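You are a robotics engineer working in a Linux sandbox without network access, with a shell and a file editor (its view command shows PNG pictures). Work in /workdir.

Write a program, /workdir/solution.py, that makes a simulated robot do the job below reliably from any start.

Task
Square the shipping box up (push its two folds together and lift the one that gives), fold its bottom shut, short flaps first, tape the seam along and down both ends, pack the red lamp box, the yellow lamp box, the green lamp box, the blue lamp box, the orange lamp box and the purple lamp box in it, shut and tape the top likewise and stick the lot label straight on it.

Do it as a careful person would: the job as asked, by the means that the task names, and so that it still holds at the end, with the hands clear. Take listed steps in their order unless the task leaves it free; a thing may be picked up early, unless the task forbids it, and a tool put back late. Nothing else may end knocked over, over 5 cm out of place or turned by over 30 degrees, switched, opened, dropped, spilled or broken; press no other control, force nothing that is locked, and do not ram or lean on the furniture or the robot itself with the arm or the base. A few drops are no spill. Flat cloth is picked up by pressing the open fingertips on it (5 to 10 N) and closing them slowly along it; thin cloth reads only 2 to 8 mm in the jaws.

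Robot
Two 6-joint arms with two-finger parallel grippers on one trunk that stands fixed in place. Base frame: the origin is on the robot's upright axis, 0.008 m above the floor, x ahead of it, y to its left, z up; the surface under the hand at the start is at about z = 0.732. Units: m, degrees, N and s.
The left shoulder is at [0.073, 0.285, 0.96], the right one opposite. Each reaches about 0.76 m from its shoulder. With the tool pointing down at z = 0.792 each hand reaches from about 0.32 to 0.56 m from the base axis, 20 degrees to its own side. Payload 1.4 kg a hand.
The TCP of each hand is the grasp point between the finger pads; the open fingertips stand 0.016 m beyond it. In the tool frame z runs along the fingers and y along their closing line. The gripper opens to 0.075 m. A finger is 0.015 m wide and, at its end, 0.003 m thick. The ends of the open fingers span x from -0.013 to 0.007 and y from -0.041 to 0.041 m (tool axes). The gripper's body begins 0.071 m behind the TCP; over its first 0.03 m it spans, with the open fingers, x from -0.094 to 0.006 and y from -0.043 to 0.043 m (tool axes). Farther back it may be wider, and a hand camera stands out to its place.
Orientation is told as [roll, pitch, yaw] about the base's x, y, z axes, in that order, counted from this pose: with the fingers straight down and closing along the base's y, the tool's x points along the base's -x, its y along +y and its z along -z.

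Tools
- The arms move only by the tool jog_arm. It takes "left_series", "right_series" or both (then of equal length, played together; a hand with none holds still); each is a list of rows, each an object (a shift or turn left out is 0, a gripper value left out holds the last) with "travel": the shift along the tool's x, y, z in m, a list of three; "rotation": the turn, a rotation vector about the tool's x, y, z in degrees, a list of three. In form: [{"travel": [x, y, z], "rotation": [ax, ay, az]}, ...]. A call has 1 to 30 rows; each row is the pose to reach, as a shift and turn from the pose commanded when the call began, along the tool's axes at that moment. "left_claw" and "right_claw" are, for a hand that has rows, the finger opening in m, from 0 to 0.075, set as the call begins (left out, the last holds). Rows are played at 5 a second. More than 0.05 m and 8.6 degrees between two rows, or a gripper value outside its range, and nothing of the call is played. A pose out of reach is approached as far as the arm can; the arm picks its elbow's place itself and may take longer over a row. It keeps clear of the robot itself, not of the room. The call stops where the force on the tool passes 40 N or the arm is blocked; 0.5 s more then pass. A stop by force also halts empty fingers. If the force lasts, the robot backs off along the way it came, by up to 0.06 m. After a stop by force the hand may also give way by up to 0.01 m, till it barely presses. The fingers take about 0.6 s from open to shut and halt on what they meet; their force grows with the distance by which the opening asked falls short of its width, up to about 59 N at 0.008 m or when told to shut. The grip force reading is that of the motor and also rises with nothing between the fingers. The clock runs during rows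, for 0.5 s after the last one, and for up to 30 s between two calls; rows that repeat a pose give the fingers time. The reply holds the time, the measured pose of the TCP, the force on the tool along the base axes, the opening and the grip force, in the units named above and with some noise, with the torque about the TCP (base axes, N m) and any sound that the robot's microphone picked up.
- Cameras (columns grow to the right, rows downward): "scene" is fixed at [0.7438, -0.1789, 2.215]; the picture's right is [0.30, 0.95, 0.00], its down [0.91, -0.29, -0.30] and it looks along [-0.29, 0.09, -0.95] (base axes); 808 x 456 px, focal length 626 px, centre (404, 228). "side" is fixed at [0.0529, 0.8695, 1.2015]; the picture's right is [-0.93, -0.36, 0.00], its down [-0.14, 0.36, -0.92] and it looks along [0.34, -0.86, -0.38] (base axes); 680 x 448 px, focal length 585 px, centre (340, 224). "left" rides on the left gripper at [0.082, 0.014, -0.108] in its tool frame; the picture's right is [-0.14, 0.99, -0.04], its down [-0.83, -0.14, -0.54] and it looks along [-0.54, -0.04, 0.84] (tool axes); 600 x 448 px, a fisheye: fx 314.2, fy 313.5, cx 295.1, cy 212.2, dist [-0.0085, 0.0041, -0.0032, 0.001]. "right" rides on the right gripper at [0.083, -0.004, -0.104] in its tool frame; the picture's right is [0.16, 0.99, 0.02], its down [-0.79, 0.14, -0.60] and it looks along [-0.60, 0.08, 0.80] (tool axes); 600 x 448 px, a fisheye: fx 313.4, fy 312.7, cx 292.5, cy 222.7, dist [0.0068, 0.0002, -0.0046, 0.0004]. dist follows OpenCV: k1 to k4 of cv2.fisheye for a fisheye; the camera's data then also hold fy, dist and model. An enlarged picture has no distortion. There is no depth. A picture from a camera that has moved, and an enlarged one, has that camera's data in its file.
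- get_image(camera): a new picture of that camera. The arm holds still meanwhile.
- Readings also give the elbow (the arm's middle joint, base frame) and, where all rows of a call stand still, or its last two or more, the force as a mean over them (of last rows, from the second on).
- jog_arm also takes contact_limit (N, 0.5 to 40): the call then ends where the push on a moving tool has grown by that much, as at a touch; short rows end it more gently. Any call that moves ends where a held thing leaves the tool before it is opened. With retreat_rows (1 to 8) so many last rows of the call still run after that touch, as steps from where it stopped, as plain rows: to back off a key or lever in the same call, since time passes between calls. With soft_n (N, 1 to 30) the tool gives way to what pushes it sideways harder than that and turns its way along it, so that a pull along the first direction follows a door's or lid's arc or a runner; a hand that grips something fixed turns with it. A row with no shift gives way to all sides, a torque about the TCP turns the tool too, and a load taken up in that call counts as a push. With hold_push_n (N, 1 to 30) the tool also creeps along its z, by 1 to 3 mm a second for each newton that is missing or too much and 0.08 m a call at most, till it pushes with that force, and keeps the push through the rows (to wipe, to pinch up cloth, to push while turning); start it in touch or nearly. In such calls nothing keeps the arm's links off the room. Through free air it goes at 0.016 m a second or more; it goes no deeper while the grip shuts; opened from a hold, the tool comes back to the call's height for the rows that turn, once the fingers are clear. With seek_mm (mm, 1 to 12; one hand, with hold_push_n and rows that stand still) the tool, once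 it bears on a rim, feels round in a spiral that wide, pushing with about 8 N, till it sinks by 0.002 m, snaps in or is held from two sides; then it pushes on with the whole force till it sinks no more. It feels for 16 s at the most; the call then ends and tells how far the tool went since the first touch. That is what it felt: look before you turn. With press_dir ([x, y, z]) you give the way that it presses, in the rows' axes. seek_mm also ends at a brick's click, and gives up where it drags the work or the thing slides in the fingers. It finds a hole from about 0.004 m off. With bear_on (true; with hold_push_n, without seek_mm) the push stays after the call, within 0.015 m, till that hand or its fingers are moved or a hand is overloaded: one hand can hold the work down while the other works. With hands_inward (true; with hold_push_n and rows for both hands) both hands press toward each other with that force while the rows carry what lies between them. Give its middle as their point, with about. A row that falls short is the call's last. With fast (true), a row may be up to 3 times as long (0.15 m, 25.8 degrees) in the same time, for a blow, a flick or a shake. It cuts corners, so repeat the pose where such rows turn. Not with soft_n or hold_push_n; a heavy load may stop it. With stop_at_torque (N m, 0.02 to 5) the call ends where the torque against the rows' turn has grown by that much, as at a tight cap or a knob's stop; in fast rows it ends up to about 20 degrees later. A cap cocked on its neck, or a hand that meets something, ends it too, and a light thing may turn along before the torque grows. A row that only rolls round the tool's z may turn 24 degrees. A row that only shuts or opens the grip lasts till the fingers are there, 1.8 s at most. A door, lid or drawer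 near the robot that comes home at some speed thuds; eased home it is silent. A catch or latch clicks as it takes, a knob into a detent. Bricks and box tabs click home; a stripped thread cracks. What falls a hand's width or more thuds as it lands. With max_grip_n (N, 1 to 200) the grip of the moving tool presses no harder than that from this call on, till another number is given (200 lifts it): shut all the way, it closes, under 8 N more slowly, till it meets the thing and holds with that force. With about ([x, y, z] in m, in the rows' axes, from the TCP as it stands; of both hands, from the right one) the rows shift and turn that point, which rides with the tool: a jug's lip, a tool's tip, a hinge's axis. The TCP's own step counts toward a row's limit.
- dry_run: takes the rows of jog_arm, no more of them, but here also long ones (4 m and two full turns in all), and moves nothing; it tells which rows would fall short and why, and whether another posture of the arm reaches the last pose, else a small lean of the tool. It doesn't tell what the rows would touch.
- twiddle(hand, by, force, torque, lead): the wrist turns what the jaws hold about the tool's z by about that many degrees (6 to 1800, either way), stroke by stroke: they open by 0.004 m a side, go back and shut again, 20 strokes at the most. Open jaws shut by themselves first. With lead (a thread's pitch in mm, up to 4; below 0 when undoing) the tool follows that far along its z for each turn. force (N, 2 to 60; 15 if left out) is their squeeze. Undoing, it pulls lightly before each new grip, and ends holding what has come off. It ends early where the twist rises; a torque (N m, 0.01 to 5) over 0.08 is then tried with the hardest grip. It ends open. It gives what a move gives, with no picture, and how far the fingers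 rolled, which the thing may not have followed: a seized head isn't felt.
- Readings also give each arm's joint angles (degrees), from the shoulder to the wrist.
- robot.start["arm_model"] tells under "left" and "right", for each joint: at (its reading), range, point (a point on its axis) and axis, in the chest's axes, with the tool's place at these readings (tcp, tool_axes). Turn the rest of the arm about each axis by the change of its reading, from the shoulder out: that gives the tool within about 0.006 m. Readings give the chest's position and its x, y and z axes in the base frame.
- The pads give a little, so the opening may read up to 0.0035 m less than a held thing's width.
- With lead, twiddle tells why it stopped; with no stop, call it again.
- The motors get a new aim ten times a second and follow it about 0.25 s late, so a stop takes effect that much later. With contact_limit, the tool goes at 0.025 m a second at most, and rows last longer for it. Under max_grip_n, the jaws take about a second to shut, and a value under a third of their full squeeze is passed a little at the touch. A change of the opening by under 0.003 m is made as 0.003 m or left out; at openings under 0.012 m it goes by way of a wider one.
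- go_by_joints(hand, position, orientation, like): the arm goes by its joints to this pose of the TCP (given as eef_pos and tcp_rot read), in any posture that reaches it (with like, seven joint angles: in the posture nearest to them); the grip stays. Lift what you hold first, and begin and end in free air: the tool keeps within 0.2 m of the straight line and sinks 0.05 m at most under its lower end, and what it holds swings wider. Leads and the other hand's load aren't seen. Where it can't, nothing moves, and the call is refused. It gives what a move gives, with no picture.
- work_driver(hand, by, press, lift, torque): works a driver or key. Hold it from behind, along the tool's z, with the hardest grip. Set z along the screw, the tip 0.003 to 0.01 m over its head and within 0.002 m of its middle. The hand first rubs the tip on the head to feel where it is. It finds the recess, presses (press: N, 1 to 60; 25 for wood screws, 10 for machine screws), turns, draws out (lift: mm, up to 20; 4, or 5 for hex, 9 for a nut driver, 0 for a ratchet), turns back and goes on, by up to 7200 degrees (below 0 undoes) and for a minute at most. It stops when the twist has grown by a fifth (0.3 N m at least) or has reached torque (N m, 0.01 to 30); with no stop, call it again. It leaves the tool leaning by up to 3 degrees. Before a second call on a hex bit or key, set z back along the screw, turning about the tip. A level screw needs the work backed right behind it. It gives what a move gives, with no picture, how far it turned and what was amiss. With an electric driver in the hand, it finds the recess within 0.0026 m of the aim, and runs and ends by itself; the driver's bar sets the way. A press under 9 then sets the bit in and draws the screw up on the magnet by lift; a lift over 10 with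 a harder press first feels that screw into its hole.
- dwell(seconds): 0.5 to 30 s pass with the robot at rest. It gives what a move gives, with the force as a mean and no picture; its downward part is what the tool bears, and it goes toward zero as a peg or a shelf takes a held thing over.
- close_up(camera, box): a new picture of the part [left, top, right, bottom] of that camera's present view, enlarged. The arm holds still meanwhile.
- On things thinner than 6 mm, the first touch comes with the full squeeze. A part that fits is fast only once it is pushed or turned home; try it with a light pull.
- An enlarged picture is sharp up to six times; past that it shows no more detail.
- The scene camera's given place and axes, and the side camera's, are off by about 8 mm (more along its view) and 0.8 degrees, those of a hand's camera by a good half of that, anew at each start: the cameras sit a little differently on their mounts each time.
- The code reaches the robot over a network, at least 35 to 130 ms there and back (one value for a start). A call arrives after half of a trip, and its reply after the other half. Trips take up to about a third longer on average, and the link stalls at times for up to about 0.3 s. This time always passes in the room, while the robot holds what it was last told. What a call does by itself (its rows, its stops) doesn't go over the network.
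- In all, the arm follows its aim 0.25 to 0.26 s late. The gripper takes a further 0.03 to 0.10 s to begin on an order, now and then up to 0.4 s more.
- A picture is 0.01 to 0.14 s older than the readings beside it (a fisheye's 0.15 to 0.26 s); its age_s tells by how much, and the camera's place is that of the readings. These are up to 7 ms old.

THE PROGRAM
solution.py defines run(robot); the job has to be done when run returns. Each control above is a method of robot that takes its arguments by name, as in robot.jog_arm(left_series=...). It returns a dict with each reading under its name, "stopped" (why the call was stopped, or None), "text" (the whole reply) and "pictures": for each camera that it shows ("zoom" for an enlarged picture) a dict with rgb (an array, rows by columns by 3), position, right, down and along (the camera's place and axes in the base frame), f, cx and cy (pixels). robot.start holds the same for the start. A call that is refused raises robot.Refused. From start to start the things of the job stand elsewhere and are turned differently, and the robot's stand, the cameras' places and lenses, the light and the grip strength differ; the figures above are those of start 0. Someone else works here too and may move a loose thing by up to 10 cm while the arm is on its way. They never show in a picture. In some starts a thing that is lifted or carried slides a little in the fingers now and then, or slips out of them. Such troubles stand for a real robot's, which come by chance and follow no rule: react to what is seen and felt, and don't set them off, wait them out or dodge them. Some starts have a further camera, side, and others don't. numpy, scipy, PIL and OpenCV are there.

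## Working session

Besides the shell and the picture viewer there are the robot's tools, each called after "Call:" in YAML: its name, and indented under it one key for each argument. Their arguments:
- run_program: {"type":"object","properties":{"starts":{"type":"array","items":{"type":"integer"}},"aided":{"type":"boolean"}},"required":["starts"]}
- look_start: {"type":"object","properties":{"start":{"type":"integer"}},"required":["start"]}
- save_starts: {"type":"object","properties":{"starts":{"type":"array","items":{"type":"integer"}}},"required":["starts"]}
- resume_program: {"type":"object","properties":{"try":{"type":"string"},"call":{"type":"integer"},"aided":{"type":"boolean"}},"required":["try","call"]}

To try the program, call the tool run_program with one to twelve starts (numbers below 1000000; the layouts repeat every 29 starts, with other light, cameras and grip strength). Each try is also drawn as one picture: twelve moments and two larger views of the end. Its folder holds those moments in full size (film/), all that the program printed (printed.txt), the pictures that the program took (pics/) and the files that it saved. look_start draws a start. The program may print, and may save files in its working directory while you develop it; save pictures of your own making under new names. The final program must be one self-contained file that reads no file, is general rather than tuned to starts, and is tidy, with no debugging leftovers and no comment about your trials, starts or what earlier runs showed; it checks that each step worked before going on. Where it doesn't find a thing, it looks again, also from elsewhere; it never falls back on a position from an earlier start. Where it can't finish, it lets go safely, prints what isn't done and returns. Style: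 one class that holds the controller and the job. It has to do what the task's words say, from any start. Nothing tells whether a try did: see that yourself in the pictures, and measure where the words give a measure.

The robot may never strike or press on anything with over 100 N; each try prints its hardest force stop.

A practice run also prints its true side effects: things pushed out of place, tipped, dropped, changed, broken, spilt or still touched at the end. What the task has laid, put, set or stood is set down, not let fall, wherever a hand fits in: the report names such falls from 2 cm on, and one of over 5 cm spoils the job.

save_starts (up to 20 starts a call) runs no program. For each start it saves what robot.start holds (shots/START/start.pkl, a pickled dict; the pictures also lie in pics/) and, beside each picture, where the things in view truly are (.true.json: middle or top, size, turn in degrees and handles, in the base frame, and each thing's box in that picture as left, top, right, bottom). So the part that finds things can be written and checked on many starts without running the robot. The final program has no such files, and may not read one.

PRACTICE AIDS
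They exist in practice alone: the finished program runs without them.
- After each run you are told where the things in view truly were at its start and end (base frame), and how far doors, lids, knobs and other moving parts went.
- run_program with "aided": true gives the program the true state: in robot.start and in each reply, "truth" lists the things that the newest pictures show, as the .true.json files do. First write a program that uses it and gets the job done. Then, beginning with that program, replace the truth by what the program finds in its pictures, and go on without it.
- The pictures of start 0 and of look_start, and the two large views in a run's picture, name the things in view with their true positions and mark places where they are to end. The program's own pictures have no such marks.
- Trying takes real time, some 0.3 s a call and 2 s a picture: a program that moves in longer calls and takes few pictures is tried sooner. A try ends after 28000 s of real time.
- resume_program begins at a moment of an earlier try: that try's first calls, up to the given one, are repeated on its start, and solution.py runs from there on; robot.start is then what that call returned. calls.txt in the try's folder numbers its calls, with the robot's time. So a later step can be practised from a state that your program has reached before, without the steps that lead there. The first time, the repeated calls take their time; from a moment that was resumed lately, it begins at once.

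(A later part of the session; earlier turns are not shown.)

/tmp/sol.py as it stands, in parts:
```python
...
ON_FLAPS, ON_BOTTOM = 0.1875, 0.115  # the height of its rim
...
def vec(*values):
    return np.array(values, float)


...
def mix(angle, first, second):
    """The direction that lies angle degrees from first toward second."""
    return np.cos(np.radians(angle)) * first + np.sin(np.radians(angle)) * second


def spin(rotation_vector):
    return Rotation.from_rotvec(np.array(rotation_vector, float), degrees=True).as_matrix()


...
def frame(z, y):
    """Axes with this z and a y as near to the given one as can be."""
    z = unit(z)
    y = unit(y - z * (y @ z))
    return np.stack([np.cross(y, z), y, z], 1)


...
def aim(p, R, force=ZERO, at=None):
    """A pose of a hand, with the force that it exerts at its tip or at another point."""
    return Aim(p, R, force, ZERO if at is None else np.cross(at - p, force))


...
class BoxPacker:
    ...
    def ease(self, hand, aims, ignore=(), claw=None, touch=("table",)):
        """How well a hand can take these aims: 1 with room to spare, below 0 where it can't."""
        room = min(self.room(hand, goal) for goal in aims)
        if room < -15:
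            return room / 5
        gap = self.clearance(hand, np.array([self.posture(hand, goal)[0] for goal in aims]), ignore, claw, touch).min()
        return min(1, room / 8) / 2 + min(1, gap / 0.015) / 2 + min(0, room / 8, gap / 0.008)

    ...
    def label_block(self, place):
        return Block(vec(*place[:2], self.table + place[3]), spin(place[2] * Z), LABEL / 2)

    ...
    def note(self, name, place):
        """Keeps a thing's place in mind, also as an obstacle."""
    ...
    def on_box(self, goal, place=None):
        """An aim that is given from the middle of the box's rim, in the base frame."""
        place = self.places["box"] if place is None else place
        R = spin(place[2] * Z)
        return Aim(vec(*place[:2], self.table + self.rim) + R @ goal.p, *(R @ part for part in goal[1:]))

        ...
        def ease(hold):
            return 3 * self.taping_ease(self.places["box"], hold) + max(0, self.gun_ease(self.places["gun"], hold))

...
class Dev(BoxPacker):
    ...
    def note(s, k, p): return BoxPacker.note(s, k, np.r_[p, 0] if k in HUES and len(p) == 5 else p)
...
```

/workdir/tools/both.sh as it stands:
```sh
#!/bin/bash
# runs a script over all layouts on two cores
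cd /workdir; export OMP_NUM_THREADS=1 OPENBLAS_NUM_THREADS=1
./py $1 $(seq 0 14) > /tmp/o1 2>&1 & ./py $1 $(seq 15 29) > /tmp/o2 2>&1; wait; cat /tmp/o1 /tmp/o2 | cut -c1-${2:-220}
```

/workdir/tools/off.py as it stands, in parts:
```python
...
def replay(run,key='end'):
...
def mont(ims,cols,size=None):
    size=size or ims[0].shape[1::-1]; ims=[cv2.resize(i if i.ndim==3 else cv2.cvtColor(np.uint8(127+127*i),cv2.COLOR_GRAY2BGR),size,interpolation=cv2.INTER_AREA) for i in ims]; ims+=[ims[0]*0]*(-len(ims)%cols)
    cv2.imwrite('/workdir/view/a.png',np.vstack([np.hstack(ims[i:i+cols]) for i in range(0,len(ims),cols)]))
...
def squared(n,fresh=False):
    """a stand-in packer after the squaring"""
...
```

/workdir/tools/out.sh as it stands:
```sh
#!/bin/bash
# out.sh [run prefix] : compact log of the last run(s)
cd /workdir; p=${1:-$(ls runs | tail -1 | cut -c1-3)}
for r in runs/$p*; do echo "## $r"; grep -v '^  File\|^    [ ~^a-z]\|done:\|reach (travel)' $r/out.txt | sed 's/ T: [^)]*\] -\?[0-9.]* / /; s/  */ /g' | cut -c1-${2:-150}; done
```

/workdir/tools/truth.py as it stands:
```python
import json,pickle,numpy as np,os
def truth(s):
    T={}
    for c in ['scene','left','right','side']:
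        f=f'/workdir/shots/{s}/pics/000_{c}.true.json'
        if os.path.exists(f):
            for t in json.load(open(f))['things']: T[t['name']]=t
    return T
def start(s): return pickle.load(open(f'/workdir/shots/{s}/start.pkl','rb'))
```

Call:
resume_program:
  try: "096_start6"
  call: 507
  aided: true

```text
start 6: the program ran to its end; ended at 981 s after 9 calls; force stops 0; side effects: none; picture: runs/097_start6/film.png
truly, at the start (base frame, m): red lamp box middle [0.498, -0.524, 0.777], turned 70.0 degrees; shipping box inside top [0.45, -0.009, 0.813], turned -81.0 degrees; yellow lamp box middle [0.495, -0.355, 0.777], turned -109.0 degrees; green lamp box middle [0.524, -0.287, 0.777], turned -173.0 degrees; blue lamp box middle [0.408, -0.385, 0.777], turned 87.0 degrees; orange lamp box middle [0.627, -0.336, 0.777], turned 89.0 degrees; purple lamp box middle [0.648, -0.413, 0.777], turned -55.0 degrees; lot label middle [0.488, 0.412, 0.809], turned -63.0 degrees; shipping box left bottom flap middle [0.404, 0.019, 0.743], turned to 0.0 degrees (shut 90.0, open 0.0); shipping box front bottom flap middle [0.406, -0.016, 0.736], turned to 0.0 degrees (shut 90.0, open 0.0); shipping box right bottom flap middle [0.44, -0.198, 0.739], turned to -0.0 degrees (shut 90.0, open 0.0); shipping box back bottom flap middle [0.43, -0.164, 0.745], turned to 0.0 degrees (shut 90.0, open 0.0); shipping box left wall middle [0.493, 0.034, 0.743], turned to 2.0 degrees (shut 90.0, open 0.0); shipping box back wall middle [0.523, -0.149, 0.745], turned to 178.0 degrees (shut 90.0, open 0.0); shipping box left top flap middle [0.581, 0.049, 0.743], turned to 0.0 degrees (shut 90.0, open 0.0); shipping box front top flap middle [0.591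, 0.015, 0.736], turned to 0.0 degrees (shut 90.0, open 0.0)
truly, at the end (base frame, m): shipping box middle [0.532, 0.04, 0.792], turned -71.0 degrees; lot label middle [0.488, 0.412, 0.809], turned -63.0 degrees; label feeder middle [0.522, 0.429, 0.772], turned -63.0 degrees; shipping box left wall middle [0.424, 0.117, 0.792], turned to 87.6 degrees (shut 90.0, open 0.0); blue tape gun middle [0.628, 0.269, 0.763], turned 55.0 degrees; shipping box left top flap middle [0.438, 0.082, 0.844], turned to 89.9 degrees (shut 90.0, open 0.0); shipping box left bottom flap middle [0.438, 0.082, 0.74], turned to 89.7 degrees (shut 90.0, open 0.0); shipping box front top flap middle [0.496, 0.027, 0.847], turned to 90.2 degrees (shut 90.0, open 0.0); shipping box back top flap middle [0.425, -0.004, 0.847], turned to 90.1 degrees (shut 90.0, open 0.0); shipping box back wall middle [0.389, -0.017, 0.792], turned to 92.4 degrees (shut 90.0, open 0.0); shipping box right top flap middle [0.483, -0.058, 0.844], turned to 89.9 degrees (shut 90.0, open 0.0); shipping box right wall middle [0.497, -0.094, 0.792], turned to 87.6 degrees (shut 90.0, open 0.0); packing tape roll middle [0.79, 0.458, 0.758], turned -92.0 degrees
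truly, parts that move: shipping box left bottom flap turns from 90 (shut) to 0 (open) degrees: 0 at the start, 0 to 89.7 on the way, 89.7 at the end; shipping box front bottom flap turns from 90 (shut) to 0 (open) degrees: 0 at the start, 0 to 0 on the way, 0 at the end; shipping box right bottom flap turns from 90 (shut) to 0 (open) degrees: -0 at the start, -0 to -0 on the way, -0 at the end; shipping box back bottom flap turns from 90 (shut) to 0 (open) degrees: 0 at the start, 0 to 90 on the way, 90 at the end; shipping box left wall turns from 90 (shut) to 0 (open) degrees: 2 at the start, 2 to 87.6 on the way, 87.6 at the end; shipping box back wall turns from 90 (shut) to 0 (open) degrees: 178 at the start, 92.4 to 178 on the way, 92.4 at the end; shipping box left top flap turns from 90 (shut) to 0 (open) degrees: 0 at the start, 0 to 90 on the way, 89.9 at the end; shipping box front top flap turns from 90 (shut) to 0 (open) degrees: 0 at the start, 0 to 90.3 on the way, 90.2 at the end
```

```bash
cd /workdir && bash tools/out.sh; ./py - <<'E'
from off import *
b,V=replay('097')
mont([v.rgb[...,::-1].copy() for v in V],2,(808,500))
E
```

```text
## runs/097_start6
== [516] t=981.0 end
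```

View /workdir/view/a.png

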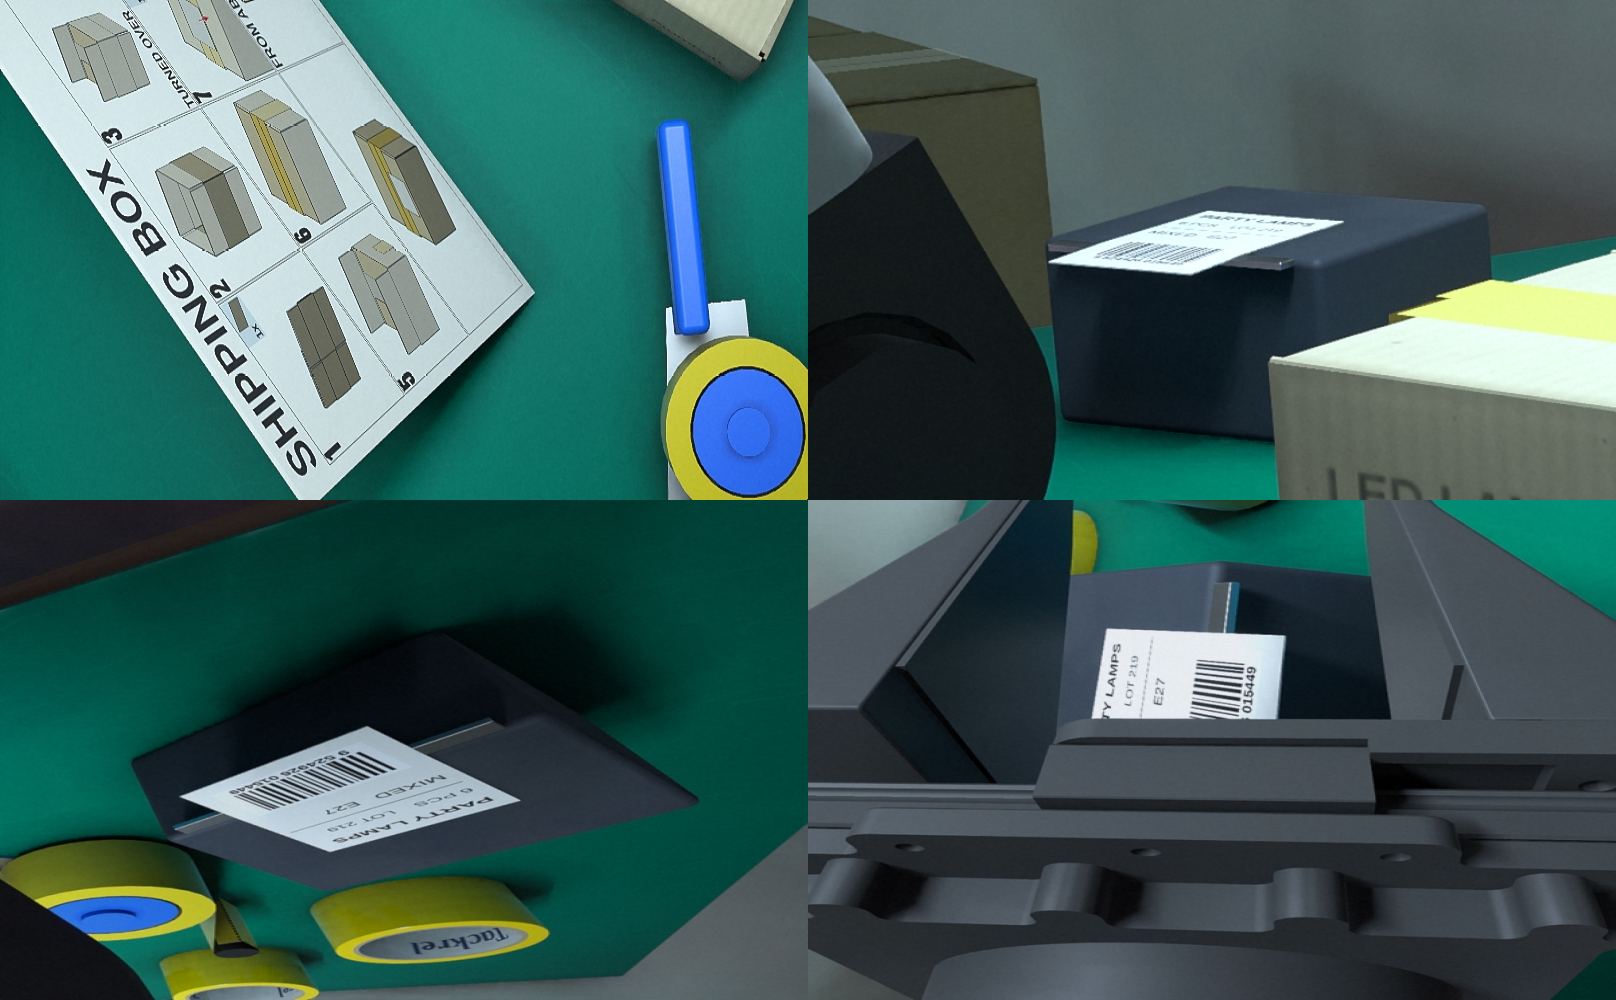

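```bash
cd /workdir && ./py - <<'E'
import cv2,numpy as np
a=cv2.imread('runs/097_start6/film.png')[600:]; b=cv2.imread('runs/095_start6/pics/'+sorted(f for f in __import__('os').listdir('runs/095_start6/pics') if 'right.png' in f)[7])
cv2.imwrite('view/a.png',np.hstack([a,cv2.resize(b[:230,:200],(348,400),interpolation=cv2.INTER_CUBIC)]))
E
```

```text
(no output)
```

View /workdir/view/a.png

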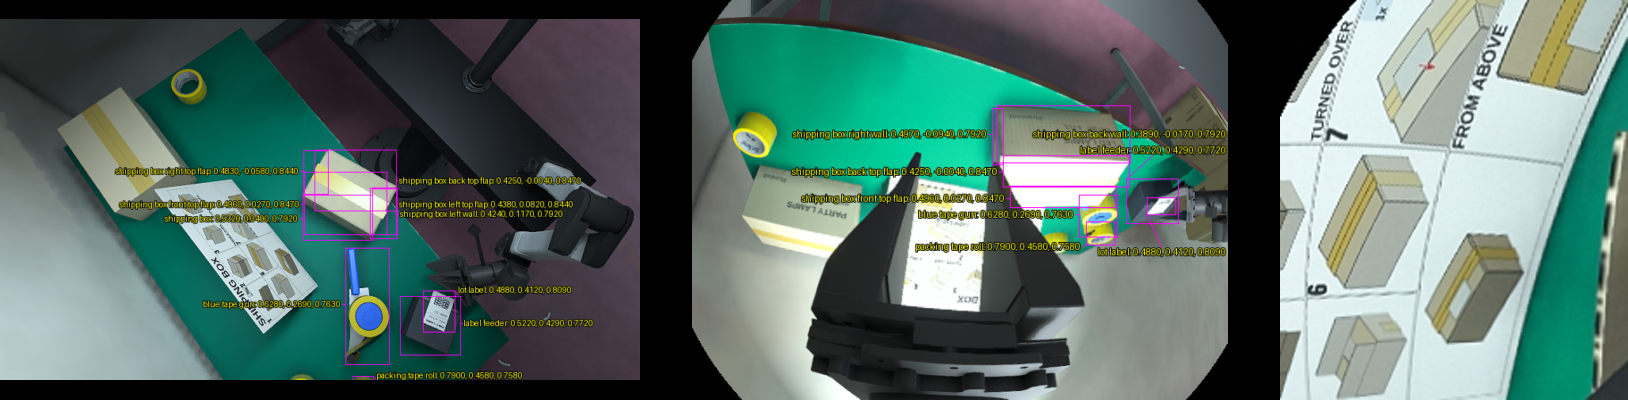

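```bash
cd /workdir && cat > /tmp/l1.py <<'E'
from off import *
def pinch(p,R,skew,pitch,flip,roll=0):
    d=R@mix(skew,Y,-X); T=frame(mix(pitch,d,-Z),Z)@spin((180*flip+roll)*Z)
    return aim(p+R@vec(0.018*np.sin(np.radians(skew)),-0.037,0)+0.005*d,T)
for n in map(int,sys.argv[1:]):
    b=squared(n); del b.obstacles['carton']; b.rim=ON_BOTTOM; b.flaps=(90,)*4; b.note('box',vec(.45,.03,-73,90)); o=[]
    L=b.label_block(b.places['label']); B=b.on_box(aim(vec(0,-.037,.003),np.eye(3))); B2=b.on_box(aim(vec(0,.037,.003),np.eye(3)))
    for g in (b.places['gun'],b.home):
      b.note('gun',g)
      for pitch in (3,12,22):
        e=[(b.ease('left',[pinch(L.centre,L.R,s,pitch,f)],('label',),.025,('table','feeder')),s,f) for s in range(-90,121,15) for f in (0,1)]
        ok=[s for x,s,f in e if x>.7 and s>-40]
        o.append(f'{min(ok)}..{max(ok)}'.rjust(9) if ok else '%4.1f@%d'.rjust(9)%max(e)[:2])
      o.append('|')
    print(n,b.places['label'][:3].round(2),*o,flush=True)
if n==14:
  for T in (B,B2):
    for pitch in (5,15,25,35): print(pitch,*['%d:%.1f/%.1f'%(s,*[b.ease('left',[pinch(T.p,T.R,s,pitch,f)],(),.01,('table','box')) for f in (0,1)]) for s in range(-45,121,15)])
E
bash tools/both.sh /tmp/l1.py
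```

```text
0 [  0.39   0.47 -91.  ]   0.3@-30  -30..105  -30..105 |   0.3@-30   -30..90  -30..105 |
1 [  0.42   0.47 -91.  ]   0.4@-30   -30..90  -30..105 |   0.4@-30   -30..90  -30..105 |
2 [  0.55   0.52 -90.  ]   0.5@90    45..90   -30..90 |  -30..-15   -30..60   -30..90 |
3 [  0.5   0.5 -67. ]   0.0@-60    30..60   -30..75 |   0.9@-45  -30..-30   -30..75 |
4 [  0.5    0.48 -62.  ]   0.8@-60    60..60   -30..60 |   0.9@-60   -30..45   -30..60 |
5 [   0.5    0.4 -123. ]      0..0  -15..105  -30..105 |      0..0  -15..105  -30..105 |
6 [  0.49   0.41 -63.  ]   0.6@-60    15..30   -30..60 |   0.6@-60    15..30   -30..60 |
7 [  0.4    0.46 -85.  ]   0.6@-30   -30..90  -30..105 |   0.6@-30   -30..60  -30..105 |
8 [  0.44   0.49 -97.  ]  -0.3@-30  -30..105  -30..105 |  -15..-15    -30..0  -30..105 |
9 [  0.54   0.54 -80.  ]   0.5@75    45..75   -30..75 |   -30..75   -30..60   -30..75 |
10 [  0.34   0.53 -76.  ]   0.3@75   -30..90    0..105 |   0.3@-30  -30..-30    0..105 |
11 [   0.4     0.54 -106.  ]    0..105  -15..105  -15..105 |    0..105  -15..105  -15..105 |
12 [  0.47   0.44 -95.  ]   -30..75   -30..90  -30..105 |  -30..-30   -30..60  -30..105 |
13 [  0.5    0.53 -66.  ]   0.6@-45    75..75   -30..75 |   1.0@-45  -30..-30   -30..75 |
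14 [  0.5    0.37 -84.  ]  -0.1@-45   0.6@-45   -30..45 |  -0.0@60    30..45   -30..45 |
5 -45:-3.4/-5.4 -30:-4.8/-4.3 -15:-1.9/-4.6 0:0.8/-1.2 15:-6.9/-1.4 30:-17.3/-8.2 45:-22.4/-15.3 60:-26.2/-20.1 75:-28.8/-24.1 90:-30.3/-27.2 105:-30.8/-29.2 120:-30.3/-30.3
15 -45:0.8/0.0 -30:1.0/0.8 -15:1.0/0.6 0:1.0/-6.7 15:1.0/-6.7 30:-11.5/-4.0 45:-18.4/-11.8 60:-22.9/-17.2 75:-25.9/-21.5 90:-27.7/-24.7 105:-28.3/-26.8 120:-27.8/-27.9
25 -45:1.0/1.0 -30:1.0/1.0 -15:1.0/-1.3 0:1.0/-8.0 15:1.0/-9.5 30:-7.1/-4.0 45:-14.5/-7.1 60:-19.5/-14.0 75:-22.7/-18.4 90:-24.7/-21.7 105:-25.4/-23.9 120:-24.9/-24.9
35 -45:1.0/1.0 -30:1.0/0.8 -15:1.0/-3.0 0:1.0/-8.3 15:1.0/-11.2 30:-4.1/-6.2 45:-11.0/-3.6 60:-15.9/-10.6 75:-19.3/-15.1 90:-21.2/-18.3 105:-21.9/-20.5 120:-21.5/-21.5
5 -45:-2.5/-3.0 -30:-1.5/-3.6 -15:0.4/-2.4 0:0.6/0.5 15:-1.9/-9.5 30:-17.2/-7.9 45:-24.1/-16.4 60:-28.5/-21.8 75:-31.7/-26.2 90:-33.8/-29.7 105:-34.8/-32.3 120:-34.7/-33.9
15 -45:-1.3/-1.4 -30:-0.3/-1.3 -15:0.6/-1.2 0:0.7/-1.3 15:-0.9/-11.0 30:-9.4/-4.0 45:-19.1/-12.1 60:-24.8/-18.5 75:-28.6/-23.4 90:-31.0/-27.2 105:-32.2/-29.8 120:-32.2/-31.4
25 -45:0.6/0.6 -30:0.7/0.6 -15:0.9/0.2 0:0.9/-3.9 15:0.7/-10.9 30:-5.3/-7.2 45:-14.8/-8.1 60:-21.1/-15.1 75:-25.3/-20.2 90:-27.9/-24.1 105:-29.2/-26.9 120:-29.3/-28.5
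35 -45:1.0/1.0 -30:1.0/1.0 -15:1.0/-0.1 0:1.0/-5.0 15:1.0/-10.6 30:-3.6/-9.1 45:-11.5/-4.7 60:-17.5/-11.6 75:-21.7/-16.8 90:-24.4/-20.7 105:-25.7/-23.4 120:-25.8/-25.0
15 [   0.59    0.38 -104.  ]   0.7@75    75..90   -30..90 |  -30..-15   -30..60   -30..90 |
16 [  0.36   0.6  -93.  ]      0..0  -15..105  -15..105 |      0..0  -15..105  -15..105 |
17 [  0.46   0.49 -90.  ]    75..75   -30..90  -30..105 |   0.7@-30   -30..60  -30..105 |
18 [  0.48   0.53 -75.  ]  -30..-30   -30..75   -30..90 |  -30..-30   -30..75   -30..90 |
19 [  0.39   0.46 -93.  ]   0.4@90  -30..105  -30..105 |   0.3@-30   -30..90  -30..105 |
20 [  0.34   0.56 -88.  ]   0.4@-15  -30..105  -30..105 |   0.4@-15  -30..105  -30..105 |
21 [  0.47   0.56 -73.  ]   0.6@75    45..75   -30..90 |  -30..-30   -30..60   -30..90 |
22 [  0.41   0.55 -83.  ]   0.5@-30   -30..90  -30..105 |   0.5@-30  -30..-15  -30..105 |
23 [  0.53   0.58 -98.  ]    90..90   45..105  -15..105 |    -15..0   -15..75  -15..105 |
24 [  0.44   0.53 -79.  ]  -0.7@75    60..90   -30..90 |  -30..-30  -30..-15   -30..90 |
25 [  0.38   0.51 -81.  ]   0.5@-30   -30..90  -30..105 |   0.5@-30   -30..60  -30..105 |
26 [  0.41   0.57 -86.  ]  -1.0@90  105..105  -30..105 |  -15..-15    -30..0  -30..105 |
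27 [   0.36    0.53 -109.  ]   0.5@0    0..105  -15..105 |   0.5@0    0..105  -15..105 |
28 [   0.4     0.46 -112.  ]   0.4@105   90..105  -30..105 |   0.7@0  -15..105  -30..105 |
29 [  0.39   0.47 -91.  ]   0.3@-30  -30..105  -30..105 |   0.3@-30   -30..90  -30..105 |
```

```bash
cd /workdir && wc -l src/*.py && ls tools dev
```

```text
  178 src/00_head.py
  193 src/10_kin.py
  184 src/20_motion.py
  212 src/30_vision.py
   67 src/35_shapes.py
   86 src/38_calib.py
  178 src/40_survey.py
  124 src/50_gun.py
  165 src/55_square.py
  116 src/60_flaps.py
  134 src/65_tape.py
   48 src/70_turn.py
   74 src/75_pack.py
   15 src/90_job.py
    3 src/99_end.py
 1777 total
dev:
d1.py
d2.py
d3.py
d4.py
d5.py
d7.py
d9.py

tools:
both.sh
build.py
cam.py
dev.py
draw.py
dry.py
dry2.py
drycheck.py
drycheck2.py
drycheck3.py
ed.py
go.py
harness.py
last.sh
mk.py
mont.py
off.py
ortho.py
out.sh
show.py
st.py
truth.py
```

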